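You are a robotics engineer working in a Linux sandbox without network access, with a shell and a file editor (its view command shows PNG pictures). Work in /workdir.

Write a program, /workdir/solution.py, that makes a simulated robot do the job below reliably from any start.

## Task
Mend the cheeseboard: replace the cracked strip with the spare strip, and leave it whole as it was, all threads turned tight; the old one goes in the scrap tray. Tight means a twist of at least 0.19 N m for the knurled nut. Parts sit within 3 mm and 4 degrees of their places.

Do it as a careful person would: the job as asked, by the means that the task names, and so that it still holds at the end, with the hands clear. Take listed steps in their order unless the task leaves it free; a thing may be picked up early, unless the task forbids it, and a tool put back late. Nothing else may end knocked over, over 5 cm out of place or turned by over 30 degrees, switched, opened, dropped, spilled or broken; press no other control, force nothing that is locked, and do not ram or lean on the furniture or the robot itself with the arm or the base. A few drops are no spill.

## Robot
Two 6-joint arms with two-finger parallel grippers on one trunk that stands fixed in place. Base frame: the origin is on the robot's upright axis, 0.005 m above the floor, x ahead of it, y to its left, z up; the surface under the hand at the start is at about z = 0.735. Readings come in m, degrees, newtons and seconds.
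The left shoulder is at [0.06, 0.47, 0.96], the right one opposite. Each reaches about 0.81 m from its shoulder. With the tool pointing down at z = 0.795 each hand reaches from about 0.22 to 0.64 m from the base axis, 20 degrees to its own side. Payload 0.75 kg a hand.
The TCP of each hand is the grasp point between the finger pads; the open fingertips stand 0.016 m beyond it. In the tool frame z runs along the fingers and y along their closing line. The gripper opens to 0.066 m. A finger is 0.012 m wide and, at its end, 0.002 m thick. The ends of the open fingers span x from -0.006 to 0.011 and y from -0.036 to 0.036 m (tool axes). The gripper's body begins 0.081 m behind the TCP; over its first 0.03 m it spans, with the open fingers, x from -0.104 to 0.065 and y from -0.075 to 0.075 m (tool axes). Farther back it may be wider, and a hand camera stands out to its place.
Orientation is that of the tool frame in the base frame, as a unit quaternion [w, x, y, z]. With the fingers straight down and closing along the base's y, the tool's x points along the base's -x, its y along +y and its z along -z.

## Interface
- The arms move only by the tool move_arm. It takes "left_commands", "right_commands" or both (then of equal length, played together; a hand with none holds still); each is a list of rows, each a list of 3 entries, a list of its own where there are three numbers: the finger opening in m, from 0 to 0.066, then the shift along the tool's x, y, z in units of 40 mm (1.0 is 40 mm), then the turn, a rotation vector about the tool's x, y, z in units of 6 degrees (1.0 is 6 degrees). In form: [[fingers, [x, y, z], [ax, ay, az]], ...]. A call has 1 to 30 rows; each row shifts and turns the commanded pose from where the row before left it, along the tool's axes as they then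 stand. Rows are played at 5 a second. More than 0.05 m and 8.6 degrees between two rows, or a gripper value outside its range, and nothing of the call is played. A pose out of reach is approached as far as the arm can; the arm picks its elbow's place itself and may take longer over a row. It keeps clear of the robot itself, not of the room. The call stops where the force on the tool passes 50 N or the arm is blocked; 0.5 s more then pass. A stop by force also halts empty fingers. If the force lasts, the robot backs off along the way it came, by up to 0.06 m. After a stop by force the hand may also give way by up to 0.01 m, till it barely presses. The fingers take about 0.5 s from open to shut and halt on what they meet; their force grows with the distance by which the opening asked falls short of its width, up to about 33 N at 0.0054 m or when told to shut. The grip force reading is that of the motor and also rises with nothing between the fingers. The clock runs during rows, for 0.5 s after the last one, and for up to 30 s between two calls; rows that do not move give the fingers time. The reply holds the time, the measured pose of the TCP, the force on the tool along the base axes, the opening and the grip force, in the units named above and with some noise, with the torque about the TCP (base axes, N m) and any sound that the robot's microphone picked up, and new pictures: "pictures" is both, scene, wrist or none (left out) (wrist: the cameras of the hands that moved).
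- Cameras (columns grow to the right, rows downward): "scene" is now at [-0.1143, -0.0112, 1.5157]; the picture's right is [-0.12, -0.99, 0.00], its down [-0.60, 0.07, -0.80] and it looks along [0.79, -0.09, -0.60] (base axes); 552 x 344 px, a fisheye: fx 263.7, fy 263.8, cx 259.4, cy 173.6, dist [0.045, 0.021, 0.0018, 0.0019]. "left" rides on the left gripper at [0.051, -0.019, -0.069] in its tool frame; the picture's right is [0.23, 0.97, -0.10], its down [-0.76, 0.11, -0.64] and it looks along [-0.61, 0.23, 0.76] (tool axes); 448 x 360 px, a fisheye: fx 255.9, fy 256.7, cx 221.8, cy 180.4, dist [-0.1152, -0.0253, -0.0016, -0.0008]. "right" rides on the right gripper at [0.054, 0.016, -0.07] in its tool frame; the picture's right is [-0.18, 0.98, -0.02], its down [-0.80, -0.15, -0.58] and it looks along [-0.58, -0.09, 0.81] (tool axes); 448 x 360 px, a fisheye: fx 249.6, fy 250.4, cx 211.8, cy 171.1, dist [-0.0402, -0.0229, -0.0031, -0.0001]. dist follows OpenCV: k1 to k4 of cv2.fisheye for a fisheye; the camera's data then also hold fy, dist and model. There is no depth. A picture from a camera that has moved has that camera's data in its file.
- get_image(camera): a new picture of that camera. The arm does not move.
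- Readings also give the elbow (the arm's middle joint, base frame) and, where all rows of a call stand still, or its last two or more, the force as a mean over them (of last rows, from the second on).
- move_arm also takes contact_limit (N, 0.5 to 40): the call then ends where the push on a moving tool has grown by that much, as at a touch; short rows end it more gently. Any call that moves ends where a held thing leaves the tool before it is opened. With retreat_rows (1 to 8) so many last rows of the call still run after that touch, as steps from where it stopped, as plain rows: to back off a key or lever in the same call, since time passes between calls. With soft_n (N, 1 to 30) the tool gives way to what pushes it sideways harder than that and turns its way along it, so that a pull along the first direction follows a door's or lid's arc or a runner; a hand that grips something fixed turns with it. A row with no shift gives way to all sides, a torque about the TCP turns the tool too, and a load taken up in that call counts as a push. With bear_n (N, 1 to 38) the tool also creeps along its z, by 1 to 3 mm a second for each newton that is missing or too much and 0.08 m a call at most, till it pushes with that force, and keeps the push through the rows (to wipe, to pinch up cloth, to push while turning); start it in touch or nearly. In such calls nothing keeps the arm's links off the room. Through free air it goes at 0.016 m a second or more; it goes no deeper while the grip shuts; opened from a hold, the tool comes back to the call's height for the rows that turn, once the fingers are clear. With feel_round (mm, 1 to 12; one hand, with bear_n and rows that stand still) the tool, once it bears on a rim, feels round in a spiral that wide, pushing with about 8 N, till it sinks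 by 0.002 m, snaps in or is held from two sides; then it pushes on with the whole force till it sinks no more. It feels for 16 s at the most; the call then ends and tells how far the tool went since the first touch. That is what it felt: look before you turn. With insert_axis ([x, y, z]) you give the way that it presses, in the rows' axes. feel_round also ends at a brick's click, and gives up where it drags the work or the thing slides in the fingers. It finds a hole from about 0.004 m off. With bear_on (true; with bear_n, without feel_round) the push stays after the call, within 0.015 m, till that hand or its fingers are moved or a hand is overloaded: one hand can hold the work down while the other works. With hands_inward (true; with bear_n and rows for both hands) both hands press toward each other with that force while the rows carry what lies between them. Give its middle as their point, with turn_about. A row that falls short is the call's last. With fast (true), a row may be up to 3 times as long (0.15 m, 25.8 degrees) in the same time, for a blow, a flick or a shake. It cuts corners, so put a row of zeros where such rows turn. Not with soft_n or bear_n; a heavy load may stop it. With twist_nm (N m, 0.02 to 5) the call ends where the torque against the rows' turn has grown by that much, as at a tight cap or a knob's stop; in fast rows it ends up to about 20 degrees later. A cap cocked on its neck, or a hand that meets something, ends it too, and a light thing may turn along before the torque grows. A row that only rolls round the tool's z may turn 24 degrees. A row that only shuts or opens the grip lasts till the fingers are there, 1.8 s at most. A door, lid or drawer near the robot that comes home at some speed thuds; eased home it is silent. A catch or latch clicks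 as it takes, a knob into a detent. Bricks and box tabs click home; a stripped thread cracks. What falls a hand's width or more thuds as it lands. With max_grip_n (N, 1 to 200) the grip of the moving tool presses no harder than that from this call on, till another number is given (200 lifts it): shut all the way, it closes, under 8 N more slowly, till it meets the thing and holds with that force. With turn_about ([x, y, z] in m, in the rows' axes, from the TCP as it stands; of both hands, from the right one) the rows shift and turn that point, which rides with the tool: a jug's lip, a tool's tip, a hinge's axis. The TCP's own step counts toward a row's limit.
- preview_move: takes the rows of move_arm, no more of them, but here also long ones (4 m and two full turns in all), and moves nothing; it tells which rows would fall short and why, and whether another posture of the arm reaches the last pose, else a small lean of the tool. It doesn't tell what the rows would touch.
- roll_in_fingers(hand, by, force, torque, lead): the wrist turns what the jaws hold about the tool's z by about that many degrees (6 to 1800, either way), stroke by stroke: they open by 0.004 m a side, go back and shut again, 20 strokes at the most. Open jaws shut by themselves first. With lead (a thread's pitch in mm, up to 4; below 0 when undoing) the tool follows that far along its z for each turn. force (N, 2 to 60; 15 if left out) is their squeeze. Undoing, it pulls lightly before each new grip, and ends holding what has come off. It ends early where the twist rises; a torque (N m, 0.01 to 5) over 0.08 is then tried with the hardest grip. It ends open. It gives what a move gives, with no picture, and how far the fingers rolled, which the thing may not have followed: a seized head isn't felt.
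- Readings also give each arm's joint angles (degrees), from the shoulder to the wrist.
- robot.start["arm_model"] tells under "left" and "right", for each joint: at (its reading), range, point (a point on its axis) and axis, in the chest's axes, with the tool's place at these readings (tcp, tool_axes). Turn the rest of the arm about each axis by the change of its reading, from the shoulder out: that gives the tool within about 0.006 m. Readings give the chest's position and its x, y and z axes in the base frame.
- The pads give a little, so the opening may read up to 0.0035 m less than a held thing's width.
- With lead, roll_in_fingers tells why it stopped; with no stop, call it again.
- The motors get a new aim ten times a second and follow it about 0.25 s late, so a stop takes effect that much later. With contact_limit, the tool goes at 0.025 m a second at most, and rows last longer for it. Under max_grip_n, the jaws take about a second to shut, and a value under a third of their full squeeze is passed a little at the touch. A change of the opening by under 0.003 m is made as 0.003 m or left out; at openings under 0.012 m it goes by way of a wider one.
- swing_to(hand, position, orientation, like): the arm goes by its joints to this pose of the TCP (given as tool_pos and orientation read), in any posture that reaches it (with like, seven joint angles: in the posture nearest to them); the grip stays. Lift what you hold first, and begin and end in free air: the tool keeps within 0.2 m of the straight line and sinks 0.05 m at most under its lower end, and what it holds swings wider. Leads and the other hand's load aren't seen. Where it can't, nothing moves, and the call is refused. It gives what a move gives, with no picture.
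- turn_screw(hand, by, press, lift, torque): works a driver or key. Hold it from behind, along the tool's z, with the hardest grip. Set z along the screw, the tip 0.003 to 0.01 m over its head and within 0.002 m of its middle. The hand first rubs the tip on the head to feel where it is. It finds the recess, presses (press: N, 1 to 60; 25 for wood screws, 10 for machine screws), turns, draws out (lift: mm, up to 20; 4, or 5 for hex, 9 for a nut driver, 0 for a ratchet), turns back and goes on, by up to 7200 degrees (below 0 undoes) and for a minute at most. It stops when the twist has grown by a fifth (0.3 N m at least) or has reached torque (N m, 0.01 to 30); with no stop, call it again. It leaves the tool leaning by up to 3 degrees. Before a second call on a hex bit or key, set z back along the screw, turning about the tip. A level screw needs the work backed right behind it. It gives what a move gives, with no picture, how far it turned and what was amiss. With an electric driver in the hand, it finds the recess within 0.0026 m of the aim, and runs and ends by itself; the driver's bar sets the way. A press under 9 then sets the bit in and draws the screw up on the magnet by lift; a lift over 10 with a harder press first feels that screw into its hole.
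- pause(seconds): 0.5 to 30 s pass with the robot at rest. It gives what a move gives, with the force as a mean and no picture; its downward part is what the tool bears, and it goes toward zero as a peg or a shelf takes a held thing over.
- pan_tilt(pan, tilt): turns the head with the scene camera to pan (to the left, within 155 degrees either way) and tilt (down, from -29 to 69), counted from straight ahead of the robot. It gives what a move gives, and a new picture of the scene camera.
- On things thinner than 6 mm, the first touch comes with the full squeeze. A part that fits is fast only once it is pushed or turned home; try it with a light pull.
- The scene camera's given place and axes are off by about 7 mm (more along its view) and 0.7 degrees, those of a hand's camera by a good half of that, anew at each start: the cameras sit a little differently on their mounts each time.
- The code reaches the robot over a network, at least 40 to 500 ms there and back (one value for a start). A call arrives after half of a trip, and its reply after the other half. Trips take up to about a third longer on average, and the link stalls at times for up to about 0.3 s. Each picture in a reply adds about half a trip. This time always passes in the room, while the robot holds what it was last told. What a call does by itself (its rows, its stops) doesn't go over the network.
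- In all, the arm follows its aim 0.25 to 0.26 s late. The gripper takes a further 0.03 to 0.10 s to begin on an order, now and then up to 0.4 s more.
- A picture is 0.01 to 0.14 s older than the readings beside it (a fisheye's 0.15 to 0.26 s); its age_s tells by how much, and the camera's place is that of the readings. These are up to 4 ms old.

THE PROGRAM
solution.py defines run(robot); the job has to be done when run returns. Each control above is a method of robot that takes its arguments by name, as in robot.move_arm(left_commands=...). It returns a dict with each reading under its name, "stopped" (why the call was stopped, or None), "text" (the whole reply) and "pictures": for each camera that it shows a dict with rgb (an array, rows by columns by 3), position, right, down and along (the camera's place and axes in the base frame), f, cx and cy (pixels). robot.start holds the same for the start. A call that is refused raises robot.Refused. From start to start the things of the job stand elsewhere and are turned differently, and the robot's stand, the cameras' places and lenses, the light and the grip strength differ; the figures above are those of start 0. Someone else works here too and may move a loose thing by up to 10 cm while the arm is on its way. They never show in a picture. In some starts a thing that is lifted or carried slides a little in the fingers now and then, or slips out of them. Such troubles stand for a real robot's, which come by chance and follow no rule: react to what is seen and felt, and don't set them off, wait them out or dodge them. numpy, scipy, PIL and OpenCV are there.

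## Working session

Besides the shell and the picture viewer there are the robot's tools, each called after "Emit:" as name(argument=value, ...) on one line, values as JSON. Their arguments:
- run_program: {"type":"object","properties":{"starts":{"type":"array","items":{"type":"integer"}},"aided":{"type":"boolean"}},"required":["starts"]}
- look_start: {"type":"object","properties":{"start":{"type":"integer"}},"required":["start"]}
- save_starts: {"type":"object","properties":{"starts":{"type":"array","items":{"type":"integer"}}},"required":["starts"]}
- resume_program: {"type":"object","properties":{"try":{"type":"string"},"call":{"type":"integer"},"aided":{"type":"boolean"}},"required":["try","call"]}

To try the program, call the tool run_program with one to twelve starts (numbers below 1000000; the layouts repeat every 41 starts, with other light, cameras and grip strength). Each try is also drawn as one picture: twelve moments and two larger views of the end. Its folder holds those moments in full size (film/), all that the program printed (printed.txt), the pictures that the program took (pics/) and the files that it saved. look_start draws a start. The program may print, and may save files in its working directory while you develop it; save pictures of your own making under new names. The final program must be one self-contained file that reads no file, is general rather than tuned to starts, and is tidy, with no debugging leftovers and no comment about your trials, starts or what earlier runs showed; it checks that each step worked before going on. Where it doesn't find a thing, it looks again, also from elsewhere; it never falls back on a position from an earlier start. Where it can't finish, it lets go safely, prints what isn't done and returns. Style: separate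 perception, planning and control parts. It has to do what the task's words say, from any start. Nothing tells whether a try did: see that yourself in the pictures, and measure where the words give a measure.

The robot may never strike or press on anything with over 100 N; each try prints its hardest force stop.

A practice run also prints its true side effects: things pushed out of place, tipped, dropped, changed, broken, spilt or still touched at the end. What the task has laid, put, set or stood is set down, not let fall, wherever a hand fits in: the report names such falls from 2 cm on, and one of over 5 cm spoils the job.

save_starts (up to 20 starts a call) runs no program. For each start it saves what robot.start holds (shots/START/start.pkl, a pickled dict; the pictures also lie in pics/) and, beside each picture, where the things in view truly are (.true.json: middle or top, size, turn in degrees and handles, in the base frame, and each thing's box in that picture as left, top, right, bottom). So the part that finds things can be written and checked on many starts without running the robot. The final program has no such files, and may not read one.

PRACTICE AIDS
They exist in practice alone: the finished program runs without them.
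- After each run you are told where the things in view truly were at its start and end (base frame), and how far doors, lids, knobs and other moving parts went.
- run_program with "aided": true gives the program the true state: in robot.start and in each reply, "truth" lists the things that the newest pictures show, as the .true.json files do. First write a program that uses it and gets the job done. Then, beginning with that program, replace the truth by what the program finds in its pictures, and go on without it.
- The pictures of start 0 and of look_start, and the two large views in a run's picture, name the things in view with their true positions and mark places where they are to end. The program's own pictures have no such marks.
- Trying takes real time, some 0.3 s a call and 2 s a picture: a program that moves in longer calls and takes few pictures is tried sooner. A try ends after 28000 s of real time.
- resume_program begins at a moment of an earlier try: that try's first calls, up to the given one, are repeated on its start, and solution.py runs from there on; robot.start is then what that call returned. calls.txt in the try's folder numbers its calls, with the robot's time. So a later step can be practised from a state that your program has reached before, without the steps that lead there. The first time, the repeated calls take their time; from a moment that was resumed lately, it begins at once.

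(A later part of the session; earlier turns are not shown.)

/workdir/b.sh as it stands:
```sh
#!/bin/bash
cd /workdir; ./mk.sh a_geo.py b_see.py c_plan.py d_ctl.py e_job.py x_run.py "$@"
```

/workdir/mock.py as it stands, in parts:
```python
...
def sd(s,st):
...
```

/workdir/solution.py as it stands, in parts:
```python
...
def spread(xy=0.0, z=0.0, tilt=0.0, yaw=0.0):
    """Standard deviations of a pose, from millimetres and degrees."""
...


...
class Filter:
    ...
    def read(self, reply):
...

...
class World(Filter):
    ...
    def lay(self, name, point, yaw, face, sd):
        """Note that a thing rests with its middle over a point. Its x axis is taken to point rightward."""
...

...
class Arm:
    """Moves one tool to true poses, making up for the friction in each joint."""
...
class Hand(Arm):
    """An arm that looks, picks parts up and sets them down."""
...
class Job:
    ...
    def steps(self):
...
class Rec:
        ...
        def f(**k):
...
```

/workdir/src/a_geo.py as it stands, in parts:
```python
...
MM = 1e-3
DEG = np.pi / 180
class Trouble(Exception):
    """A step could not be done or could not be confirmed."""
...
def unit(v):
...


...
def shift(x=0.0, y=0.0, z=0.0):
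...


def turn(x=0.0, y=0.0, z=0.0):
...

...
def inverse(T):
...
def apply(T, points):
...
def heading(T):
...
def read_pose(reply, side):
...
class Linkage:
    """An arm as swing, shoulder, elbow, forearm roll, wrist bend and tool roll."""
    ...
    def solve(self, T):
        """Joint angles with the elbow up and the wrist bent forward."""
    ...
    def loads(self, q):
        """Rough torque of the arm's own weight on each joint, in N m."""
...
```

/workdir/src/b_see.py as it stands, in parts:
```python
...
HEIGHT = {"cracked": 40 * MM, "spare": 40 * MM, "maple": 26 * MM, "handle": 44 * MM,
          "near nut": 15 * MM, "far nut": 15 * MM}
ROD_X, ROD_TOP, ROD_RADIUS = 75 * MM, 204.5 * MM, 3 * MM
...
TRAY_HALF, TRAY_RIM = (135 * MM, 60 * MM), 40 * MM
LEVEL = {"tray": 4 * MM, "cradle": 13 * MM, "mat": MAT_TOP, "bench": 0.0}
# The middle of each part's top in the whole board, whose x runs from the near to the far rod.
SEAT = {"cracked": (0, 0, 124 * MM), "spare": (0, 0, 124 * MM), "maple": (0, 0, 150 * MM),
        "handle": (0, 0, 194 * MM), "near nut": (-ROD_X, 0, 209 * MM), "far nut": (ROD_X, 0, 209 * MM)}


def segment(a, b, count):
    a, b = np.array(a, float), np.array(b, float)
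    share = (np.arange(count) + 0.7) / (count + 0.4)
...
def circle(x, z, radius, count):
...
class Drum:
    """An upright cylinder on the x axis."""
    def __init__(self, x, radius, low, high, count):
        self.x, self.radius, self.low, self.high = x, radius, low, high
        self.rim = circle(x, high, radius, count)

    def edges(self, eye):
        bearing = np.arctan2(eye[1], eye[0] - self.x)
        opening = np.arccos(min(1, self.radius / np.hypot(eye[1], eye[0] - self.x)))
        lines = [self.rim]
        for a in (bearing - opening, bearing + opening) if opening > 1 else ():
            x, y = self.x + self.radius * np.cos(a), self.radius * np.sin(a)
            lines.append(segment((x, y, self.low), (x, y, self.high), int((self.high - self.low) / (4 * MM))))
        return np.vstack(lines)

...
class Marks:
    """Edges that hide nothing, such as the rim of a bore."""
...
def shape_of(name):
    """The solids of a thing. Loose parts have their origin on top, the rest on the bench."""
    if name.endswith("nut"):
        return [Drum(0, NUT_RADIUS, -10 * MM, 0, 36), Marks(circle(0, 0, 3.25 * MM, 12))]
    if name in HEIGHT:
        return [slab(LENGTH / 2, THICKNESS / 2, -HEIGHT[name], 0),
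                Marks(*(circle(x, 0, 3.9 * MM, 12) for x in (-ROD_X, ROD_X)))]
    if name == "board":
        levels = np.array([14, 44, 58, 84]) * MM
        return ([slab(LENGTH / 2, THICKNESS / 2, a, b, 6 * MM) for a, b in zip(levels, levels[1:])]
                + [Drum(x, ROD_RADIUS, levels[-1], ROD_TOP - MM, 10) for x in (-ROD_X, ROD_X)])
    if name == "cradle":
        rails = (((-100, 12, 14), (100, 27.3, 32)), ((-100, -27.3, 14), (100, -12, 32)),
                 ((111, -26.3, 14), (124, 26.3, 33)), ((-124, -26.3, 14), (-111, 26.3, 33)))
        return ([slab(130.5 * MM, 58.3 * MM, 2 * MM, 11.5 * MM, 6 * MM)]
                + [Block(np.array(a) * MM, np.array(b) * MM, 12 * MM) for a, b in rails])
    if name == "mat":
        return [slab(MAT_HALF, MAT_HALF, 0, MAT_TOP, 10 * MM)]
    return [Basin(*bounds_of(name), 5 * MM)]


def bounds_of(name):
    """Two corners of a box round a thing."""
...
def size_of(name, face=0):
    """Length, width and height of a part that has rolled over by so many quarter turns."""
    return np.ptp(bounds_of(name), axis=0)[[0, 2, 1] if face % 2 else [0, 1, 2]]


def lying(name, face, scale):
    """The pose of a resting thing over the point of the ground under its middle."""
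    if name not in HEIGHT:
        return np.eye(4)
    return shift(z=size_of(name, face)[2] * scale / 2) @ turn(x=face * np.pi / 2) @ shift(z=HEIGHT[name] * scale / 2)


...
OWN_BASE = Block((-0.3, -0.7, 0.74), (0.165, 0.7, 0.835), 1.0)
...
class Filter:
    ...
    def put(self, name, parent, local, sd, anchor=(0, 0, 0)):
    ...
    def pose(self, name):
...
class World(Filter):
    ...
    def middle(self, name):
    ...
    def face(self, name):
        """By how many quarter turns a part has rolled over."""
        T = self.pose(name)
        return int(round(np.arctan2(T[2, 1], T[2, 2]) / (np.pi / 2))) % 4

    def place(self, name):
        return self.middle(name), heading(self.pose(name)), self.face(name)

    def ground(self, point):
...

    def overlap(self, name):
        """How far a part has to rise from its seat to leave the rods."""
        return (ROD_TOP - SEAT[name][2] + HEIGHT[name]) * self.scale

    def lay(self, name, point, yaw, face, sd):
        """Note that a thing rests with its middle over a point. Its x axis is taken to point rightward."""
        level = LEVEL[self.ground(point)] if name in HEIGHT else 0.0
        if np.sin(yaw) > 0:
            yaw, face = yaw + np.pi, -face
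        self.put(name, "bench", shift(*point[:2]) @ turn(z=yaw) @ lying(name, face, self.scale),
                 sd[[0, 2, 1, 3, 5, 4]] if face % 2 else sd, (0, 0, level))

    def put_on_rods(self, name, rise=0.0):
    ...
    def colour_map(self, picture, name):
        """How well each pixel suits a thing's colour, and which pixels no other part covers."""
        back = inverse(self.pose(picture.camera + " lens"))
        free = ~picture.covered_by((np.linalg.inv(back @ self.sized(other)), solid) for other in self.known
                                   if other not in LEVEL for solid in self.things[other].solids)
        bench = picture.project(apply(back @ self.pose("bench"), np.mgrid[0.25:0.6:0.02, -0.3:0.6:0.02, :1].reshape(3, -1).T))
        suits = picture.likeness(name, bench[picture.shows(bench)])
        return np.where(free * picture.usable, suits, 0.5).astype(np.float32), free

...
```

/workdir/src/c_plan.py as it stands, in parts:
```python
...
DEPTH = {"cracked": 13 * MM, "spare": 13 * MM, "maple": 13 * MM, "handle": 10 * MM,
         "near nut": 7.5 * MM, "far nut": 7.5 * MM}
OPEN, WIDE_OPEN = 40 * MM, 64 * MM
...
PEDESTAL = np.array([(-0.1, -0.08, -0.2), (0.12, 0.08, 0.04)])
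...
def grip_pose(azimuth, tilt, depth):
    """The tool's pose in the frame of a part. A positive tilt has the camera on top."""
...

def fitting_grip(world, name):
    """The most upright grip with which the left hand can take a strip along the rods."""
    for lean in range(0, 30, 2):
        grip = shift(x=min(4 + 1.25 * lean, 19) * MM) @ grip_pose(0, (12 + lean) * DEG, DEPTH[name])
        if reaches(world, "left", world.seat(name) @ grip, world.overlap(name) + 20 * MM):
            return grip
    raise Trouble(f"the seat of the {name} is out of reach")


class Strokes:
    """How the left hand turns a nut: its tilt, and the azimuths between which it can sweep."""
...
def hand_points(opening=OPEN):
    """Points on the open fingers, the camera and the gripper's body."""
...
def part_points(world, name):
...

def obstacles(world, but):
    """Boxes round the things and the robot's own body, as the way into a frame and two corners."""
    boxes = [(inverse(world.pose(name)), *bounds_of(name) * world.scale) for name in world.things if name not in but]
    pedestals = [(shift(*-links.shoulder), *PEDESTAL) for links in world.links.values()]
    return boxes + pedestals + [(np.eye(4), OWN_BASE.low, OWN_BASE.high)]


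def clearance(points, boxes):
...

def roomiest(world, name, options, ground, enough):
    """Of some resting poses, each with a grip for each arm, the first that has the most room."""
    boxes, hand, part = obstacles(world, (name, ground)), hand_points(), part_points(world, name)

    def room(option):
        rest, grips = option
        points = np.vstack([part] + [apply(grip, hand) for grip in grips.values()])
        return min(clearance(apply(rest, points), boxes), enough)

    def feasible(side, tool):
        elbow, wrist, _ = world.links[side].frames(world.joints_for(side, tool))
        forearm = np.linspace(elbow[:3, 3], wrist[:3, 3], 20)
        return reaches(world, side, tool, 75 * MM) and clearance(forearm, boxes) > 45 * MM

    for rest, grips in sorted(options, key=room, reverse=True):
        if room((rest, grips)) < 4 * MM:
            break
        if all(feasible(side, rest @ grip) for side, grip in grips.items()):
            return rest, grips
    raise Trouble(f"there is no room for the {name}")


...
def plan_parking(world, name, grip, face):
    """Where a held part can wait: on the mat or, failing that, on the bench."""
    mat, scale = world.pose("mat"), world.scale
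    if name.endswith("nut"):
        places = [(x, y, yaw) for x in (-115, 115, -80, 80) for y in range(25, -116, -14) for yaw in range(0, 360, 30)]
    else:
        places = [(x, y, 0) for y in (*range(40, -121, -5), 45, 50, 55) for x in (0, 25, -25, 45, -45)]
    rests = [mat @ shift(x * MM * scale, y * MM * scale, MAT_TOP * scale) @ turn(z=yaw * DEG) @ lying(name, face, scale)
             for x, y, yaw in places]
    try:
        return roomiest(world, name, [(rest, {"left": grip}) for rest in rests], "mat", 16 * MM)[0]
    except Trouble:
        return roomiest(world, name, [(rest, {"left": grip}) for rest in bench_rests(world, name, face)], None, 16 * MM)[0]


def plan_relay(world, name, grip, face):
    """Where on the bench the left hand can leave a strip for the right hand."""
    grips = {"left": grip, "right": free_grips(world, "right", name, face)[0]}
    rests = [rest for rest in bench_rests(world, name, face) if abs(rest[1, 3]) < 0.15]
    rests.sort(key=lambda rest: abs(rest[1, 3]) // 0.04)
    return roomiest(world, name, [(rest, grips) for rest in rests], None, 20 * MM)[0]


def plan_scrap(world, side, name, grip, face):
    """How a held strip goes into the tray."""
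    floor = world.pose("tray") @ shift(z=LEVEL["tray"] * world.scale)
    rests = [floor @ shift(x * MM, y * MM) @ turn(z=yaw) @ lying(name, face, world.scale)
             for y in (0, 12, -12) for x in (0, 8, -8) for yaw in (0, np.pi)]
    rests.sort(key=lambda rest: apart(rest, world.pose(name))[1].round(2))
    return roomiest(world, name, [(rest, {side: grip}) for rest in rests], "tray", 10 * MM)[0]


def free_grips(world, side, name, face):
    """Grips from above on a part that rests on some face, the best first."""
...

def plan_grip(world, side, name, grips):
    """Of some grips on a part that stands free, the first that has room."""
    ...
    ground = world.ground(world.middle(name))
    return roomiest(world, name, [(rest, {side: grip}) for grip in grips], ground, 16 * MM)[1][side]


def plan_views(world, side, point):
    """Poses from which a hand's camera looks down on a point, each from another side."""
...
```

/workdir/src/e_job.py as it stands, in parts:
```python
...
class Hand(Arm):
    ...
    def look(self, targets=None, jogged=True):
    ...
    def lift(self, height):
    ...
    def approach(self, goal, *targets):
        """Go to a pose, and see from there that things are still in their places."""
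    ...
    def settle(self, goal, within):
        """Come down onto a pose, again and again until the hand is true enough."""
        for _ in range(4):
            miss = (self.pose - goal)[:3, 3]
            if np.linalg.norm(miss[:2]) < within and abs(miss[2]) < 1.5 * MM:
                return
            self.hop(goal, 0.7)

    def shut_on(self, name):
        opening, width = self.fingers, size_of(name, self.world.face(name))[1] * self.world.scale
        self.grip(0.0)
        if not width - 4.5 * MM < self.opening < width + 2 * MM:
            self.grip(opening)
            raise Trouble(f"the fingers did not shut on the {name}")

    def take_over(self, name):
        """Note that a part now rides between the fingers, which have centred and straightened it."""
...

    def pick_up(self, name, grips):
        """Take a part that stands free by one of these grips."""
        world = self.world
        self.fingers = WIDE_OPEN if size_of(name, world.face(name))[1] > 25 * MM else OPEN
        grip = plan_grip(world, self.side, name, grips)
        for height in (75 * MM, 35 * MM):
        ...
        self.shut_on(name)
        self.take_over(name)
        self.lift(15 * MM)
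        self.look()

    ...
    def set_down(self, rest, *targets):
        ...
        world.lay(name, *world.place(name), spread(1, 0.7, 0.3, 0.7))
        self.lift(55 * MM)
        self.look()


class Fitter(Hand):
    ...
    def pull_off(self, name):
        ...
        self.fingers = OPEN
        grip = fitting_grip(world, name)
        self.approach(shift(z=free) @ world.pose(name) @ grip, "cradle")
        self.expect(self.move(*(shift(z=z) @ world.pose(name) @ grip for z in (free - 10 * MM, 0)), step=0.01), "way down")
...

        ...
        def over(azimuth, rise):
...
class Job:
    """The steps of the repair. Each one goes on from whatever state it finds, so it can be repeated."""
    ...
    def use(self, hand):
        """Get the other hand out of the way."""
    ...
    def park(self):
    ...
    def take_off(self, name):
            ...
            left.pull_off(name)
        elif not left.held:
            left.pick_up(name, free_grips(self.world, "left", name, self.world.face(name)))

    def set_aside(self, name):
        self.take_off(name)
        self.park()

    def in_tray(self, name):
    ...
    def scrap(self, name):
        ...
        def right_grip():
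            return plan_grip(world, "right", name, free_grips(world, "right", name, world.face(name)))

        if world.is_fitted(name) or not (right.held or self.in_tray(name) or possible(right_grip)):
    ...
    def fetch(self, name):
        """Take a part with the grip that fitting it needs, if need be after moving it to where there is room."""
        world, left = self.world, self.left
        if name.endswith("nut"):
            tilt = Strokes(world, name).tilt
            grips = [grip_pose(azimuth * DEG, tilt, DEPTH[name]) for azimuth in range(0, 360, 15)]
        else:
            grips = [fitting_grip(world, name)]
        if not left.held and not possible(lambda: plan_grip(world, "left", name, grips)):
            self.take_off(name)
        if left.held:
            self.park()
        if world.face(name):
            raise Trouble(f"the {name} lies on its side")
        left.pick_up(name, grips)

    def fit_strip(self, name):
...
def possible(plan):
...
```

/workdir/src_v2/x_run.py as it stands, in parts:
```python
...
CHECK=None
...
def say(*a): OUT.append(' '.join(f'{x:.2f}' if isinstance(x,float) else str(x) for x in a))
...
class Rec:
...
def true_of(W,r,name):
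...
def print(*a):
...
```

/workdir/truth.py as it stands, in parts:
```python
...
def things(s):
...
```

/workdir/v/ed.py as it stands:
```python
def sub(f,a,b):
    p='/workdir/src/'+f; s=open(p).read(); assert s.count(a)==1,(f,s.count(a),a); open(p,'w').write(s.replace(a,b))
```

View /workdir/v/m.jpg

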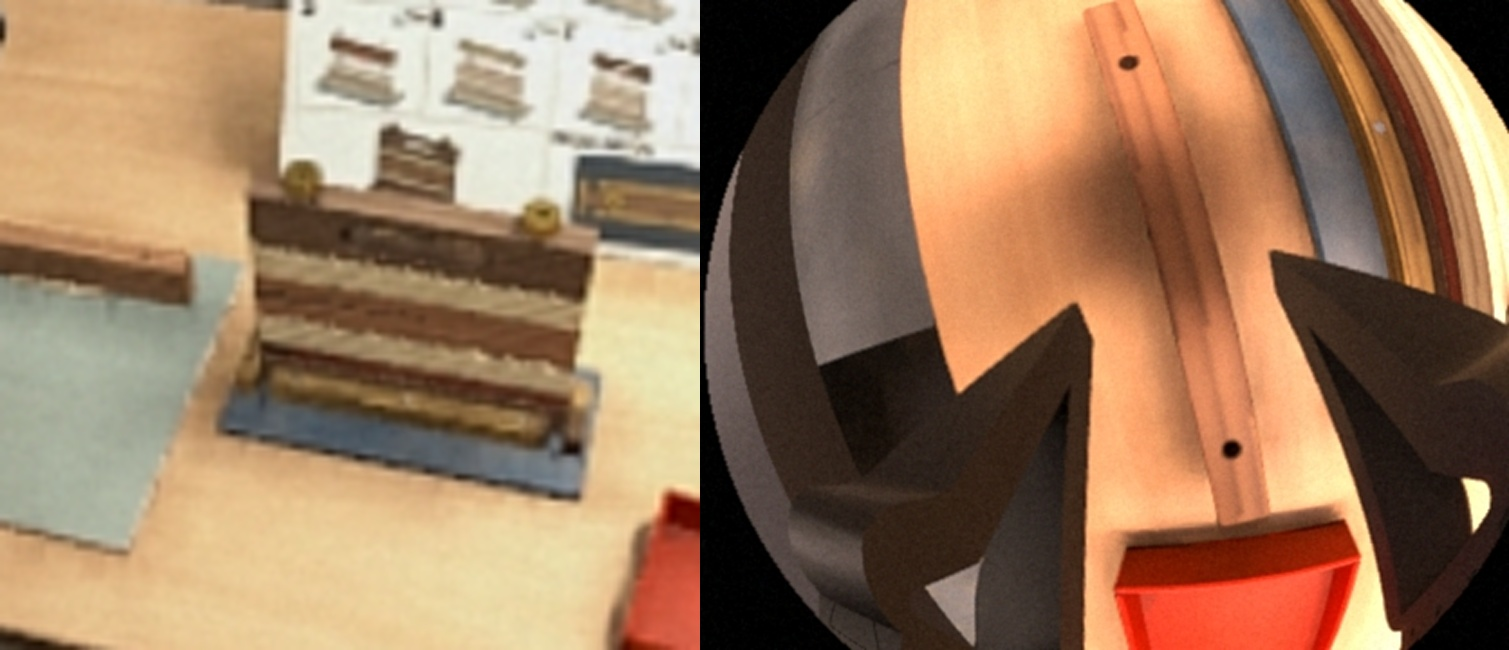

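```bash
cd /workdir && cp -r src src_v3 && cat > v/e1.py <<'E'
import sys; sys.path.insert(0,'/workdir/v'); from ed import sub
B,C,J='src/b_see.py','src/c_plan.py','src/e_job.py'
sub(B,'''LEVEL = {"tray": 4 * MM,''','''LEVEL = {"board": 194 * MM, "tray": 4 * MM,''')
sub(B,'''"far nut": (ROD_X, 0, 209 * MM)}
''','''"far nut": (ROD_X, 0, 209 * MM)}
# The ways in which a part can rest: upright, rolled over by quarter turns, or on its end.
FACES = [turn(x=k * np.pi / 2) for k in range(4)] + [turn(y=np.pi / 2)]
ON_END = 4
''')
sub(B,'''    """Length, width and height of a part that has rolled over by so many quarter turns."""
    return np.ptp(bounds_of(name), axis=0)[[0, 2, 1] if face % 2 else [0, 1, 2]]''','''    """Length, width and height of a part that rests on some face."""
    return np.abs(FACES[face][:3, :3]) @ np.ptp(bounds_of(name), axis=0)''')
sub(B,'''@ turn(x=face * np.pi / 2) @ shift(z=HEIGHT''','''@ FACES[face] @ shift(z=HEIGHT''')
sub(B,'''        """By how many quarter turns a part has rolled over."""
        T = self.pose(name)
        return int(round(np.arctan2(T[2, 1], T[2, 2]) / (np.pi / 2))) % 4

    def place(self, name):
        return self.middle(name), heading(self.pose(name)), self.face(name)
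''','''        return int(np.argmax(np.array(FACES)[:, 2, :3] @ self.pose(name)[2, :3]))

    def place(self, name):
        face = self.face(name)
        return self.middle(name), heading(self.pose(name) @ FACES[face].T), face
''')
sub(B,'''        if np.sin(yaw) > 0:
            yaw, face = yaw + np.pi, -face
        self.put(name, "bench", shift(*point[:2]) @ turn(z=yaw) @ lying(name, face, self.scale),
                 sd[[0, 2, 1, 3, 5, 4]] if face % 2 else sd, (0, 0, level))
''','''        if np.sin(yaw) > 0 and face != ON_END:
            yaw, face = yaw + np.pi, -face % 4
        self.put(name, "bench", shift(*point[:2]) @ turn(z=yaw) @ lying(name, face, self.scale),
                 (sd.reshape(2, 3) @ np.abs(FACES[face][:3, :3])).ravel(), (0, 0, level))
''')
sub(B,'''if other not in LEVEL for solid''','''if other in (*HEIGHT, "board") for solid''')
# planning
sub(C,'''    return boxes + pedestals + [(np.eye(4), OWN_BASE.low, OWN_BASE.high)]
''','''    bench = [] if "bench" in but else [(inverse(world.pose("bench")), (-2, -2, -1), (2, 2, 0))]
    return boxes + pedestals + bench + [(np.eye(4), OWN_BASE.low, OWN_BASE.high)]
''')
sub(C,'''def roomiest(world, name, options, ground, enough):
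    """Of some resting poses, each with a grip for each arm, the first that has the most room."""
    boxes, hand, part = obstacles(world, (name, ground)), hand_points(), part_points(world, name)

    def room(option):
        rest, grips = option
        points = np.vstack([part] + [apply(grip, hand) for grip in grips.values()])
        return min(clearance(apply(rest, points), boxes), enough)
''','''def roomiest(world, name, options, ground, enough):
    """Of some resting poses, each with the arms and grips that it has to suit, the first that has the most room."""
    boxes, hand = obstacles(world, (name, ground, "bench")), hand_points()
    load = [] if world.things[name].parent == "bench" else [part_points(world, name)]

    def room(option):
        rest, grips = option
        points = np.vstack(load + [apply(grip, hand) for _, grip in grips])
        return min(clearance(apply(rest, points), boxes), enough)
''')
sub(C,'''for side, grip in grips.items()):''','''for side, grip in grips):''')
sub(C,'''    mat, scale = world.pose("mat"), world.scale
    if name.endswith("nut"):
        places =''','''    mat, scale, grips = world.pose("mat"), world.scale, [("left", grip)]
    if face:
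        grips.append(("left", righting_grip(name, face, scale)))
        places = itertools.product((0, -45, 45, -90, 90)[:3 + 2 * (face == ON_END or name.endswith("nut"))],
                                   range(40, -111, -25), range(0, 360, 30))
    elif name.endswith("nut"):
        places =''')
sub(C,'''[(rest, {"left": grip}) for rest in rests], "mat", 16 * MM)[0]''','''[(rest, grips) for rest in rests], "mat", (16 if name.endswith("nut") else 28) * MM)[0]''')
sub(C,'''[(rest, {"left": grip}) for rest in bench_rests''','''[(rest, grips) for rest in bench_rests''')
sub(C,'''    grips = {"left": grip, "right": free_grips(world, "right", name, face)[0]}''','''    grips = [("left", grip), ("right", free_grips(world, "right", name, face)[0])]''')
sub(C,'''[(rest, {side: grip}) for rest in rests], "tray"''','''[(rest, [(side, grip)]) for rest in rests], "tray"''')
sub(C,'''    return roomiest(world, name, [(rest, {side: grip}) for grip in grips], ground, 16 * MM)[1][side]
''','''    _, [(_, grip)] = roomiest(world, name, [(rest, [(side, grip)]) for grip in grips], ground, 16 * MM)
    return grip
''')
sub(C,'''def plan_grip(world''','''def righted(name, face):
    """The face on which a toppled part has to rest next. A strip is righted by way of its end."""
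    if name.endswith("nut"):
        return int(face == 2)
    return 0 if face == ON_END else ON_END


def righting_grip(name, face, scale):
    """A slanting grip that suits a toppled part both as it rests now and as it has to rest next."""
    up, back = (FACES[k][2, :3] for k in sorted((face, righted(name, face))))
    if name.endswith("nut"):
        point = np.array([0, 0, -5 * MM])
    else:
        point = bounds_of(name).mean(0) + up * (size_of(name) / 2 - 9 * MM)
    return pose(np.c_[-back, np.cross(back, up), up], point * scale) @ grip_pose(0, 42 * DEG, 0) @ shift(z=3 * MM)


def plan_grip(world''')
sub(J,'''        opening, width = self.fingers, size_of(name, self.world.face(name))[1] * self.world.scale
''','''        closing = np.abs(inverse(self.world.pose(name)) @ self.pose)[:3, 1].argmax()
        opening, width = self.fingers, size_of(name)[closing] * self.world.scale
''')
sub(J,'''        self.fingers = WIDE_OPEN if size_of(name, world.face(name))[1] > 25 * MM else OPEN
''','''        self.fingers = WIDE_OPEN if world.face(name) and not name.endswith("nut") else OPEN
''')
sub(J,'''        self.lift(55 * MM)
        self.look()
''','''        self.lift((140 if self.face == ON_END else 55) * MM)
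        self.look()
''')
sub(J,'''        """Take a part with the grip that fitting it needs, if need be after moving it to where there is room."""
        world, left = self.world, self.left
        if name.endswith("nut"):
            tilt = Strokes(world, name).tilt
            grips = [grip_pose(azimuth * DEG, tilt, DEPTH[name]) for azimuth in range(0, 360, 15)]
        else:
            grips = [fitting_grip(world, name)]
        if not left.held and not possible(lambda: plan_grip(world, "left", name, grips)):
            self.take_off(name)
        if left.held:
            self.park()
        if world.face(name):
            raise Trouble(f"the {name} lies on its side")
        left.pick_up(name, grips)
''','''        """Take a part with the grip that fitting it needs, if need be after making room or righting it."""
        world, left = self.world, self.left
        for _ in range(8):
            if left.held:
                self.park()
            face = world.face(name)
            grips = [righting_grip(name, face, world.scale)] if face else fitting_grips(world, name)
            if not possible(lambda: plan_grip(world, "left", name, grips)):
                self.make_room(name)
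                continue
            left.pick_up(name, grips, face and righted(name, face))
            if not face:
                return
        raise Trouble(f"the {name} cannot be taken")

    def make_room(self, name):
        """Take up a part that lies badly or, if it is hemmed in, the nearest of its neighbours."""
        world, points = self.world, apply(self.world.pose(name), part_points(self.world, name))
        gaps = {other: clearance(points, [box_of(world, other)]) for other in world.loose_parts()}
        for other in sorted(gaps, key=lambda other: (other != name, gaps[other])):
            grips = free_grips(world, "left", other, world.face(other))
            if gaps[other] < 40 * MM and possible(lambda: plan_grip(world, "left", other, grips)):
                return self.use(self.left).pick_up(other, grips, world.face(other))
        raise Trouble(f"the {name} is hemmed in or out of reach")
''')
sub(J,'''    def pick_up(self, name, grips):
        """Take a part that stands free by one of these grips."""''','''    def pick_up(self, name, grips, face):
        """Take a part that stands free by one of these grips, with which it can be set down on that face."""''')
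sub(J,'''        self.take_over(name)
        self.lift(15 * MM)''','''        self.take_over(name)
        self.face = face
        self.lift(15 * MM)''')
sub(J,'''        elif not left.held:
            left.pick_up(name, free_grips(self.world, "left", name, self.world.face(name)))

    def set_aside(self, name):
        self.take_off(name)
        self.park()
''','''        for _ in range(4):
            if left.held == name:
                return
            if left.held:
                self.park()
            self.make_room(name)
        raise Trouble(f"the {name} cannot be taken")

    def set_aside(self, name):
        self.take_off(name)
        self.park()
''')
sub(J,'''free_grips(world, "right", name, world.face(name)))
        if right.held''','''free_grips(world, "right", name, world.face(name)), world.face(name))
        if right.held''')
sub(J,'''        grip = fitting_grip(world, name)
''','''        [grip] = fitting_grips(world, name)
''')
sub(C,'''def fitting_grip(world, name):
    """The most upright grip with which the left hand can take a strip along the rods."""
''','''def fitting_grips(world, name):
    """The most upright grips with which the left hand can take a part along the rods."""
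    if name.endswith("nut"):
        tilt = Strokes(world, name).tilt
        return [grip_pose(azimuth * DEG, tilt, DEPTH[name]) for azimuth in range(0, 360, 15)]
''')
sub(C,'''            return grip
    raise Trouble(f"the seat''','''            return [grip]
    raise Trouble(f"the seat''')
sub(C,'''def obstacles(world, but):
    """Boxes round the things and the robot's own body, as the way into a frame and two corners."""
    boxes = [(inverse(world.pose(name)), *bounds_of(name) * world.scale) for name''','''def box_of(world, name):
    """A box round a thing, as the way into its frame and two corners."""
    return (inverse(world.pose(name)), *bounds_of(name) * world.scale)


def obstacles(world, but):
    """Boxes round the things, the bench and the robot's own body."""
    boxes = [box_of(world, name) for name''')
sub(B,'''    def overlap(self, name):''','''    def loose_parts(self):
        return [name for name in HEIGHT if self.things[name].parent == "bench"]

    def overlap(self, name):''')
E
python3 v/e1.py && ./b.sh && cat mock.py && cat v/ed.py && ls *.py *.sh
```

```text
Traceback (most recent call last):
  File "/workdir/v/e1.py", line 3, in <module>
    sub(B,'''LEVEL = {"tray": 4 * MM,''','''LEVEL = {"board": 194 * MM, "tray": 4 * MM,''')
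    ~~~^^^^^^^^^^^^^^^^^^^^^^^^^^^^^^^^^^^^^^^^^^^^^^^^^^^^^^^^^^^^^^^^^^^^^^^^^^^^^^^^^^^^
  File "/workdir/v/ed.py", line 2, in sub
    p='/workdir/src/'+f; s=open(p).read(); assert s.count(a)==1,(f,s.count(a),a); open(p,'w').write(s.replace(a,b))
                           ~~~~^^^
FileNotFoundError: [Errno 2] No such file or directory: '/workdir/src/src/b_see.py'
```

```bash
cd /workdir && diff -rq src src_v3 -x __pycache__; sed -i "s#B,C,J='src/b_see.py','src/c_plan.py','src/e_job.py'#B,C,J='b_see.py','c_plan.py','e_job.py'#" v/e1.py && python3 v/e1.py && ./b.sh && cat mock.py && ls *.py *.sh | tr '\n' ' '
```

```text
"""kinematic dry run: reach and planning on all layouts"""
import sys; sys.path.insert(0,'src')
import x_run
from x_run import *
from truth import things
class Fake:
    Refused=Exception
    def __init__(s,k):
        s.start=pickle.load(open(f'shots/{k}/start.pkl','rb')); T=things(k)
        names={t['name']:t for t in T if 'centre' in t}
        if 'repair parts board' not in names:
            sp=names['spare strip']; y=sp['yaw']*DEG; sc=sp['size'][0]/.22
            T.append(dict(name='repair parts board',centre=[sp['centre'][0]+.09*sc*np.sin(y),sp['centre'][1]-.09*sc*np.cos(y),0],yaw=sp['yaw']))
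        if 'board cradle' not in names:
            r=names['rod strip']; T.append(dict(name='board cradle',centre=r['centre'],yaw=r['yaw'],foot_top_z=[r['foot_top_z'][0]-.014]))
        s.start['truth']=T; s.T={a:read_pose(s.start,a) for a in('left','right')}; s.r=dict(s.start); s.r['text']=''
    def swing_to(s,**k): return s.r
    def move_arm(s,**k):
        for a in s.T:
            for f,d,w in k.get(a+'_commands',[]):
                s.T[a]=s.T[a]@pose(rot(np.array(w)*6*DEG),np.array(d)*.04); s.r['clock']+=.2
                s.r[a+'_grip_width']=max(f,.0225)
            x,y,z,w=Rotation.from_matrix(s.T[a][:3,:3]).as_quat(); s.r[a+'_orientation']=[w,x,y,z]; s.r[a+'_tool_pos']=s.T[a][:3,:3+1][:,3].copy()
        s.r['clock']+=.8
        return s.r
def truth_find(J):
    W=J.world; tr={t['name']:t for t in J.robot.start['truth'] if 'centre' in t}
    W.assume('scale',[tr['handle strip']['size'][0]/.22],[.01]); W.assume('bench',[tr['board cradle']['foot_top_z'][0]],[.003])
    for n in W.LOOSE: t=tr[TN[n]]; W.lay(n,np.array(t['centre']),t['yaw']*DEG,0,spread())
    J.unplaced=set()
Arm.lead=lambda s,q,w:np.zeros(6)
Hand.look=lambda s,*a,**k:None
def off(s,name):
    p=s.pose; s.move(shift(z=.014)@p); t=sys._getframe(1).f_code.co_name=='unscrew'
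    if not t: s.move(p)
    return t
Fitter.comes_off=off
def sd(s,st):
    s.grip_nut(st,st.last); s.sweep(st,st.first,twist_nm=1); s.draw_tight(st); s.world.put_on_rods(st.name); s.grip(OPEN); s.lift(.025); INFO.append(f'[{st.tilt/DEG:.0f},{st.span/DEG:.0f}]'); return 1.
Fitter.screw_down=sd
Hand.lower=lambda s,gap:s.move(shift(z=-gap)@s.pose)
import c_plan,e_job
e_job.print=lambda *a:None
_r=c_plan.roomiest
def rr(world,name,options,ground,enough):
    rest,grips=_r(world,name,options,ground,enough)
    c=clearance(apply(rest,np.vstack([part_points(world,name)]+[apply(g,hand_points()) for g in grips.values()])),obstacles(world,(name,ground)))
    e=f'{name[:2]}({rest[0,3]:.2f},{rest[1,3]:.2f}){c*1000:.0f}'
    if (len(options)>100 or c<.01) and e not in INFO: INFO.append(e)
    return rest,grips
c_plan.roomiest=rr
if __name__=='__main__':
  for k in map(int,sys.argv[1:]):
    INFO=[]; R=Rec(Fake(k)); J=Job(R); t=time.time(); truth_find(J); f=truth_find; a=''
    try:
        J.use(J.left).rest()
        for n in J.world.LOOSE: J.seek(J.right if n=='tray' else J.left,n); INFO.append(str(len(list(plan_views(J.world,'right' if n=='tray' else 'left',J.world.middle(n))))))
        g=fitting_grip(J.world,'spare'); INFO.append('t%.0f %s'%(np.arccos(-g[2,2])/DEG,(apply(inverse(g),np.array([-ROD_X,0,ROD_TOP-.124])*J.world.scale)[::2]/MM).round()))
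        for i,(f,*a) in enumerate(J.steps()): f(*a)
        J.withdraw(); res='ok'
    except Trouble as e: res=f'FAIL {f.__name__} {a} {e} '+' '.join(f'{x.name}:{x.lineno}' for x in traceback.extract_tb(e.__traceback__)[2:])
    print(k,res,round(R._r.r['clock']),R.n,f'{time.time()-t:.0f}s',*INFO); sys.stdout.flush()
b.sh dev.py exp1.py exp2.py geomfit.py hand.py jt.py kin.py lagfit.py lg.py mk.sh mock.py mockall.sh mont.py plate.py plate2.py replay.py solution.py strokes.py truth.py vis0.py 
```

```bash
cd /workdir && grep -c righting_grip solution.py && python3 - <<'E'
s=open('mock.py').read()
if 'TOPPLE' not in s:
    s=s.replace("for g in grips.values()])),obstacles(world,(name,ground)))","for _,g in grips])),obstacles(world,(name,ground,'bench')))")
    s=s.replace("g=fitting_grip(J.world,'spare');","g=fitting_grips(J.world,'spare')[0];")
    s=s.replace("s.r[a+'_grip_width']=max(f,.0225)","s.r[a+'_grip_width']=max(f,WID[0])")
    s=s.replace("        for i,(f,*a) in enumerate(J.steps()): f(*a)\n","""        for i,(f,*a) in enumerate(J.steps()):
            if TOPPLE and 'fit' in f.__name__ and a[0] in TOPPLE.split(','):
                rs=np.random.default_rng(k+i); W=J.world; n=a[0]; nut='nut' in n
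                W.lay(n,W.middle(n),rs.uniform(0,6.3) if nut else W.place(n)[1]+rs.normal()*.1,int(rs.choice([1,2,3] if nut else [1,3])),spread()); INFO.append(f'<{W.face(n)}>')
            f(*a)
""")
    s=s.replace("Arm.lead=lambda","""import os; TOPPLE=os.environ.get('TOPPLE'); WID=[.0225]; _so=Hand.shut_on
def so(s,n):
    WID[0]=size_of(n)[np.abs(inverse(s.world.pose(n))@s.pose)[:3,1].argmax()]*s.world.scale-.001; _so(s,n)
Hand.shut_on=so
Arm.lead=lambda""")
    open('mock.py','w').write(s)
E
export OMP_NUM_THREADS=1; (TOPPLE="maple,near nut" timeout 500 python3 mock.py 0 9 20 35 > v/m1.txt 2>&1 &  TOPPLE="handle,spare,far nut" timeout 500 python3 mock.py 1 4 8 33 > v/m2.txt 2>&1; wait); cut -c1-420 v/m1.txt v/m2.txt | tail -20
```

```text
3
0 ok 964 478 23s 4 4 4 4 t16 [-47. -92.] ne(0.49,0.48)17 fa(0.44,0.48)23 ha(0.42,0.33)28 ma(0.49,0.33)20 cr(0.39,0.07)25 <3> ma(0.52,0.32)12 ma(0.51,0.36)57 ma(0.36,0.41)19 <3> ne(0.49,0.48)21 [0,330] [-40,108]
9 ok 861 423 20s 4 4 4 4 t12 [-53. -95.] ne(0.31,0.51)47 fa(0.34,0.28)21 ha(0.28,0.37)17 ma(0.35,0.43)7 cr(0.26,0.04)23 <3> ma(0.36,0.43)10 ma(0.35,0.40)37 <3> ne(0.31,0.51)49 [0,330] [-8,174]
20 ok 1023 512 16s 4 4 4 4 t12 [-51. -90.] ne(0.42,0.44)18 fa(0.37,0.44)25 ha(0.34,0.28)28 ma(0.42,0.29)17 cr(0.33,0.02)24 <1> ma(0.43,0.34)22 ma(0.45,0.34)67 ma(0.28,0.30)11 <2> ne(0.42,0.44)7 ne(0.43,0.33)44 ne(0.42,0.44)26 [0,330] [-32,96]
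35 FAIL fit_strip ['maple'] there is no room for the maple fetch:459 park:406 plan_parking:211 rr:50 roomiest:186 496 220 10s 4 4 4 4 t12 [-56. -99.] ne(0.33,0.54)22 fa(0.28,0.54)18 ha(0.32,0.39)11 ma(0.26,0.39)5 cr(0.25,-0.13)16 <3> ma(0.28,0.39)4
1 FAIL fit_strip ['spare'] the spare cannot be taken fetch:468 592 285 9s 4 4 4 4 t12 [-50. -88.] ne(0.35,0.50)18 fa(0.31,0.50)16 ha(0.29,0.34)26 ma(0.36,0.35)24 cr(0.30,0.04)25 <3> sp(0.25,0.38)23 sp(0.38,0.44)5 sp(0.38,0.44)6
4 ok 1062 521 17s 4 4 4 4 t12 [-54. -96.] ne(0.41,0.43)21 fa(0.35,0.43)27 ha(0.31,0.27)30 ma(0.38,0.29)19 cr(0.27,0.03)23 <1> sp(0.43,0.38)24 sp(0.44,0.29)19 <3> ha(0.43,0.29)37 [0,330] <2> fa(0.43,0.31)35 fa(0.42,0.31)91 fa(0.41,0.43)207 [-40,108]
8 ok 893 417 19s 4 4 4 4 t12 [-51. -90.] ne(0.37,0.52)19 fa(0.33,0.52)17 ha(0.28,0.36)26 ma(0.35,0.38)17 cr(0.27,-0.10)22 <3> sp(0.24,0.51)30 sp(0.39,0.38)12 <3> ha(0.30,0.36)6 ha(0.39,0.39)31 [0,336] <3> fa(0.37,0.52)22 [0,336]
33 ok 1026 491 19s 4 4 4 4 t12 [-55. -98.] ne(0.45,0.56)22 fa(0.39,0.56)16 ha(0.36,0.39)29 ma(0.44,0.41)16 cr(0.32,0.15)10 <1> sp(0.33,0.52)19 sp(0.49,0.42)14 <3> ha(0.38,0.38)7 ha(0.45,0.45)86 [0,330] <2> fa(0.47,0.44)35 fa(0.45,0.56)207 [-24,132]
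```

```bash
cd /workdir && cat > v/d82.py <<'E'
import sys,pickle,glob; sys.path.insert(0,'/workdir/src')
from c_plan import *
np.set_printoptions(precision=0,suppress=True,linewidth=200)
hp=hand_points()
for d in sorted(glob.glob('runs/02[5-8]*')):
    log=pickle.load(open(d+'/log.pkl','rb')); L=Linkage(log[0][2],'left') if 'arm_model' in log[0][2] else L; best=(9,); seen=0
    for n,(f,k,r) in enumerate(log):
        T=read_pose(r,'left')
        if T[0,3]>.33: continue
        c=clearance(apply(T,hp),[(shift(*-L.shoulder),*PEDESTAL)]); b=clearance(apply(T,hp),[(np.eye(4),OWN_BASE.low,OWN_BASE.high)])
        e=(round(c*1000),round(b*1000),n,T[:3,3]*1000,L.solve(T)/DEG)
        if "robot's body" in r['text']:
            seen+=1
            if seen<4: print('  MEET',d[5:],*e)
        elif r['left_tool_pos'][2]<.85 and not seen and (len(best)==1 or e[0]<best[0]): best=e
    if len(best)>1 and best[0]<45: print(d[5:],*best)
E
python3 v/d82.py | head -24
```

```text
025_start51 15 63 213 [320. 482. 832.] [-10.   6. 139.  43.  26. -89.]
025_start62 24 41 416 [277. 570. 793.] [ 26.  16. 134.  -3.  29.  -4.]
025_start65 42 58 349 [305. 379. 771.] [-10.  24. 133. -37.  23. -73.]
025_start76 14 74 166 [270. 399. 845.] [-10.   3. 136. -15.  41. -86.]
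025_start80 32 96 113 [318. 508. 823.] [ 10.  14. 127.  -3.  39. 168.]
025_start9 13 49 688 [280. 414. 802.] [ -4.  12. 139. -25.  28. -82.]Traceback (most recent call last):
  File "/workdir/v/d82.py", line 6, in <module>
    log=pickle.load(open(d+'/log.pkl','rb')); L=Linkage(log[0][2],'left') if 'arm_model' in log[0][2] else L; best=(9,); seen=0
                    ~~~~^^^^^^^^^^^^^^^^^^^
FileNotFoundError: [Errno 2] No such file or directory: 'runs/026_start1/log.pkl'
```

```bash
cd /workdir && sed -i "s#runs/02\[5-8\]\*#runs/02[78]*#" v/d82.py && python3 v/d82.py | head -16
```

```text
027_start76 15 76 179 [272. 397. 846.] [-10.   2. 136. -16.  41. -86.]
027_start9 6 72 507 [266. 506. 848.] [ 17.   2. 135. -10.  46. 121.]
028_start102 30 47 280 [284. 428. 763.] [ -35.   38.  122.   36.   54. -164.]
028_start117 15 76 213 [271. 398. 848.] [-10.   2. 135. -15.  42. -87.]
  MEET 028_start82 22 10 485 [244. 374. 784.] [-49.  35. 121.  25.  61.  19.]
  MEET 028_start82 22 10 486 [244. 374. 784.] [-49.  35. 121.  25.  61.  19.]
  MEET 028_start82 22 10 487 [244. 374. 784.] [-49.  35. 121.  25.  61.  19.]
028_start82 21 78 456 [278. 384. 835.] [ -8.   7. 136. -26.  38. -79.]
028_start91 17 64 216 [283. 396. 817.] [ -8.   9. 137. -22.  32. -89.]
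```

```bash
cd /workdir && grep -l CHECK *.py *.sh v/* src/* 2>/dev/null | tr '\n' ' '; cat src/x_e9.py | cut -c1-200; cut -c1-80 src/x_e8.py; grep '=== step' runs/028_start118/out.txt | tr '\n' ';'
```

```text
solution.py src/x_run.py from x_run import *
def run(robot):
    R=CUR[0]=Rec(robot); J=Job(R); W=J.world; rng=np.random.default_rng(int(robot.start['left_tool_pos'][0]*1e4)); out=[]
    J.right.move(rest_pose('right')); J.left.move(rest_pose('left'))
    def probe(A,q):
        A.move(W.tool_at(A.side,q),learn=0,step=.045)
        for k in range(2):
            w=rng.choice([-1,1],6) if k==0 else -w
            A.track([q-w*x*DEG for x in(2.5,2.5,1.6,.9,.3,0)],0); out.append(np.r_[A.q,A.links.solve(A.command)-A.q,A.links.loads(A.q),w,SIGN[A.side],A.adrift])
    for A,n in((J.left,22),(J.right,8)):
        s=SIGN[A.side]
        while n:
            q=np.array([-s*rng.uniform(20,65),rng.uniform(10,65),rng.uniform(15,70),rng.uniform(-35,35),rng.uniform(50,110),rng.uniform(-120,120)])*DEG; T=A.links.forward(q)
            if 1.02<T[2,3]<1.1 and T[0,3]<.53 and T[2,2]<-.7: probe(A,q); n-=1
        A.move(rest_pose(A.side),learn=0)
    A=J.left; A.move(shift(.31,.42,1.0)@grip_pose(-1.5,0,0),learn=0)
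    for k in range(10): probe(A,W.joints_for('left',shift(rng.uniform(.29,.5),rng.uniform(.35,.5),rng.uniform(.83,.87))@grip_pose(rng.uniform(-2,-1),rng.uniform(0,.3),0)))
    np.save('lag.npy',out); print(sum('out of' in str(o) or 'STOP' in str(o) for o in OUT))
def experiment(J,i): return i>=1
=== step 0 survey cradle call 0 t 0.00;=== step 1 set_aside near nut call 32 t 95.50;=== step 2 set_aside far nut call 100 t 256.10;=== step 3 set_aside handle call 249 t 574.00;=== step 4 set_aside maple call 269 t 615.50;=== step 5 scrap cracked call 290 t 658.00;=== step 6 fit_strip spare call 331 t 737.00;=== step 7 fit_strip maple call 375 t 810.20;=== step 8 fit_strip handle call 418 t 882.90;=== step 9 fit_nut near nut call 459 t 952.70;=== step 10 fit_nut far nut call 550 t 1169.80;=== step 11 inspect cracked call 740 t 1550.60;
```

```bash
cd /workdir && cat > ck.sh <<'E'
#!/bin/bash
# ck.sh RUN step : write src/x_ck.py with the job's state at that step
python3 -c "
import pickle,zlib,base64
c=pickle.load(open('/workdir/runs/$1/checks.pkl','rb'))[$2]; print('call',pickle.loads(c)[1]['n'])
open('/workdir/src/x_ck.py','w').write('CHECK=%r\n'%base64.b64encode(zlib.compress(c)).decode())"
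E
chmod +x ck.sh; cat > v/e2.py <<'E'
import sys; sys.path.insert(0,'/workdir/v'); from ed import sub
B,C,J='b_see.py','c_plan.py','e_job.py'
sub(C,"[(np.eye(4), OWN_BASE.low, OWN_BASE.high)]","[(np.eye(4), OWN_BASE.low, OWN_BASE.high + 12 * MM)]")
sub(J,"        for _ in range(8):\n            if left.held:","        for _ in range(12):\n            if left.held:")
sub(B,'''        self.rim = circle(x, high, radius, count)
''','''        self.rims = [circle(x, z, radius, count) for z in (high, low)]
''')
sub(B,'''        lines = [self.rim]
''','''        lines = self.rims[:1 if unit(eye - (self.x, 0, self.low))[2] > 0.45 else 2]
''')
sub(B,'''Marks(circle(0, 0, 3.25 * MM, 12))]''','''Drum(0, 7 * MM, -15 * MM, -10 * MM, 20),
                Marks(*(circle(0, z, 3.25 * MM, 12) for z in (0, -15 * MM)))]''')
E
python3 v/e2.py; cat > src/x_e10.py <<'E'
from x_run import *
_rg=righting_grip
def flip(J,name,key,face,nextkey):
    """take with the righting grip of face key, set down on face"""
    global righting_grip
    W=J.world; W.trusted|=set(HEIGHT)
    for _ in range(2):
        g=[_rg(name,key,W.scale)]
        if 'nut' in name and not W.face(name): g=[turn(z=a*DEG)@g[0] for a in range(0,360,30)]
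        if possible(lambda:plan_grip(W,'left',name,g)): break
        J.set_aside(name)
    J.left.pick_up(name,g,face)
    if 'nut' in name and key==1:
        h=J.left.hold; W.put(name,'left',inverse(turn(z=heading(_rg(name,1,W.scale))-heading(h))@h),spread(.3,.3,.7,.5))
    righting_grip=lambda n,f,s:_rg(n,nextkey,s)
    try: J.park()
    finally: righting_grip=_rg
    say('FLIPPED',name,W.face(name),true_of(W,J.left.reply,name))
def views(J,name):
    W=J.world; J.left.fingers=WIDE_OPEN
    for v in list(plan_views(W,'left',W.middle(name)))[:2]: J.left.approach(v)
def experiment(J,i):
    if i==6:
        J.use(J.left)
        flip(J,'handle',4,4,1); flip(J,'handle',1,1,1)
        flip(J,'near nut',1,1,1)
        flip(J,'far nut',1,1,2); flip(J,'far nut',2,2,2)
        views(J,'far nut')
    return False
E
./ck.sh 028_start118 6; ./b.sh x_ck.py x_e10.py
```

```text
call 331
```

Emit:
resume_program(try="028_start118", call=331, aided=true)

```text
start 118: the program crashed; ended at 737 s after 0 calls; force stops 0; side effects: none; picture: runs/029_start118/film.png
truly, at the start (base frame, m): rod strip middle [0.482, 0.09, 0.841], turned -94.0 degrees; padauk board strip middle [0.482, 0.09, 0.783], turned -94.0 degrees; maple board strip middle [0.482, 0.09, 0.803], turned -94.0 degrees; spare strip middle [0.56, 0.381, 0.762], turned -94.0 degrees; maple board strip middle [0.482, 0.09, 0.869], turned -94.0 degrees; handle strip middle [0.482, 0.09, 0.904], turned -94.0 degrees; knurled nut middle [0.487, 0.165, 0.933], turned -94.0 degrees; knurled nut middle [0.478, 0.016, 0.933], turned -94.0 degrees; cracked strip middle [0.482, 0.09, 0.836], turned -94.0 degrees; scrap tray top [0.333, -0.21, 0.737], turned -100.0 degrees; scrap tray middle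 [0.333, -0.21, 0.753], turned -100.0 degrees; board cradle middle [0.482, 0.09, 0.75], turned -94.0 degrees
truly, at the end (base frame, m): rod strip middle [0.483, 0.091, 0.841], turned -94.0 degrees; padauk board strip middle [0.482, 0.091, 0.783], turned -93.0 degrees; maple board strip middle [0.482, 0.091, 0.803], turned -94.0 degrees; spare strip middle [0.56, 0.381, 0.762], turned -94.0 degrees; maple board strip middle [0.405, 0.365, 0.755], turned -94.0 degrees; handle strip middle [0.469, 0.359, 0.764], turned -94.0 degrees; knurled nut middle [0.505, 0.498, 0.749], turned 78.0 degrees; cracked strip middle [0.336, -0.209, 0.757], turned -101.0 degrees; scrap tray top [0.333, -0.21, 0.737], turned -100.0 degrees; scrap tray middle [0.333, -0.21, 0.753], turned -100.0 degrees; board cradle middle [0.482, 0.09, 0.75], turned -94.0 degrees; repair parts board middle [0.471, 0.386, 0.74], turned -94.0 degrees
Traceback (most recent call last):
  File "solution.py", line 2029, in run
    R=CUR[0]=Rec(robot); J=Job(R); first=0; checks={}
                           ~~~^^^
  File "solution.py", line 1748, in __init__
    self.robot, self.world = robot, World(robot.start)
                                    ~~~~~^^^^^^^^^^^^^
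  File "solution.py", line 746, in __init__
    super().__init__(start)
    ~~~~~~~~~~~~~~~~^^^^^^^
  File "solution.py", line 455, in __init__
    self.mount[side] = inverse(read_pose(start, side)) @ Picture(side, start["pictures"][side]).stated
                                                                       ~~~~~~~~~~~~~~~~~^^^^^^
KeyError: 'left'
```

```bash
cd /workdir && cat > ck.sh <<'E'
#!/bin/bash
# ck.sh RUN step : write src/x_ck.py with the job's state at that step
python3 -c "
import pickle,zlib,base64
c=pickle.load(open('/workdir/runs/$1/checks.pkl','rb'))[$2]; print('call',pickle.loads(c)[1]['n'])
s=pickle.load(open('/workdir/runs/028_start118/log.pkl','rb'))[0][2]
s={k:s[k] for k in('arm_model','chest position','pictures')}
for p in s['pictures'].values(): p['rgb']=p['rgb'][:30,:30]*0
z=lambda b:base64.b64encode(zlib.compress(b)).decode()
open('/workdir/src/x_ck.py','w').write('CHECK=%r\nSTART0=%r\n'%(z(c),z(pickle.dumps(s))))"
E
python3 - <<'E'
import sys; sys.path.insert(0,'/workdir/v'); from ed import sub
sub('x_run.py',"    R=CUR[0]=Rec(robot); J=Job(R); first=0","    R=CUR[0]=Rec(robot)\n    if CHECK: R.start={**R.start,**pickle.loads(zlib.decompress(base64.b64decode(START0)))}\n    J=Job(R); first=0")
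E
./ck.sh 028_start118 6; ./b.sh x_ck.py x_e10.py
```

```text
call 331
```

Emit:
resume_program(try="028_start118", call=331, aided=true)

```text
start 118: the program ran to its end; ended at 976 s after 136 calls; force stops 0; side effects: none; picture: runs/030_start118/film.png
truly, at the start (base frame, m): rod strip middle [0.482, 0.09, 0.841], turned -94.0 degrees; padauk board strip middle [0.482, 0.09, 0.783], turned -94.0 degrees; maple board strip middle [0.482, 0.09, 0.803], turned -94.0 degrees; spare strip middle [0.56, 0.381, 0.762], turned -94.0 degrees; maple board strip middle [0.482, 0.09, 0.869], turned -94.0 degrees; handle strip middle [0.482, 0.09, 0.904], turned -94.0 degrees; knurled nut middle [0.487, 0.165, 0.933], turned -94.0 degrees; knurled nut middle [0.478, 0.016, 0.933], turned -94.0 degrees; cracked strip middle [0.482, 0.09, 0.836], turned -94.0 degrees; scrap tray top [0.333, -0.21, 0.737], turned -100.0 degrees; scrap tray middle [0.333, -0.21, 0.753], turned -100.0 degrees; board cradle middle [0.482, 0.09, 0.75], turned -94.0 degrees
truly, at the end (base frame, m): rod strip middle [0.483, 0.091, 0.841], turned -94.0 degrees; padauk board strip middle [0.482, 0.091, 0.783], turned -93.0 degrees; maple board strip middle [0.482, 0.091, 0.803], turned -94.0 degrees; spare strip middle [0.561, 0.381, 0.762], turned -94.0 degrees; maple board strip middle [0.418, 0.364, 0.755], turned -93.0 degrees; handle strip middle [0.364, 0.346, 0.753], turned 88.0 degrees; knurled nut middle [0.368, 0.481, 0.754], turned -154.0 degrees; knurled nut middle [0.489, 0.431, 0.754], turned -3.0 degrees; cracked strip middle [0.336, -0.209, 0.757], turned -101.0 degrees; scrap tray top [0.333, -0.21, 0.737], turned -100.0 degrees; repair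 parts board middle [0.472, 0.386, 0.74], turned -94.0 degrees; finishing pyramid middle [0.545, 0.764, 0.893], turned 136.0 degrees; board cradle middle [0.482, 0.09, 0.75], turned -94.0 degrees; scrap tray middle [0.333, -0.21, 0.753], turned -100.0 degrees
step 6 <run_path>.Trouble: there is no room for the far nut
```

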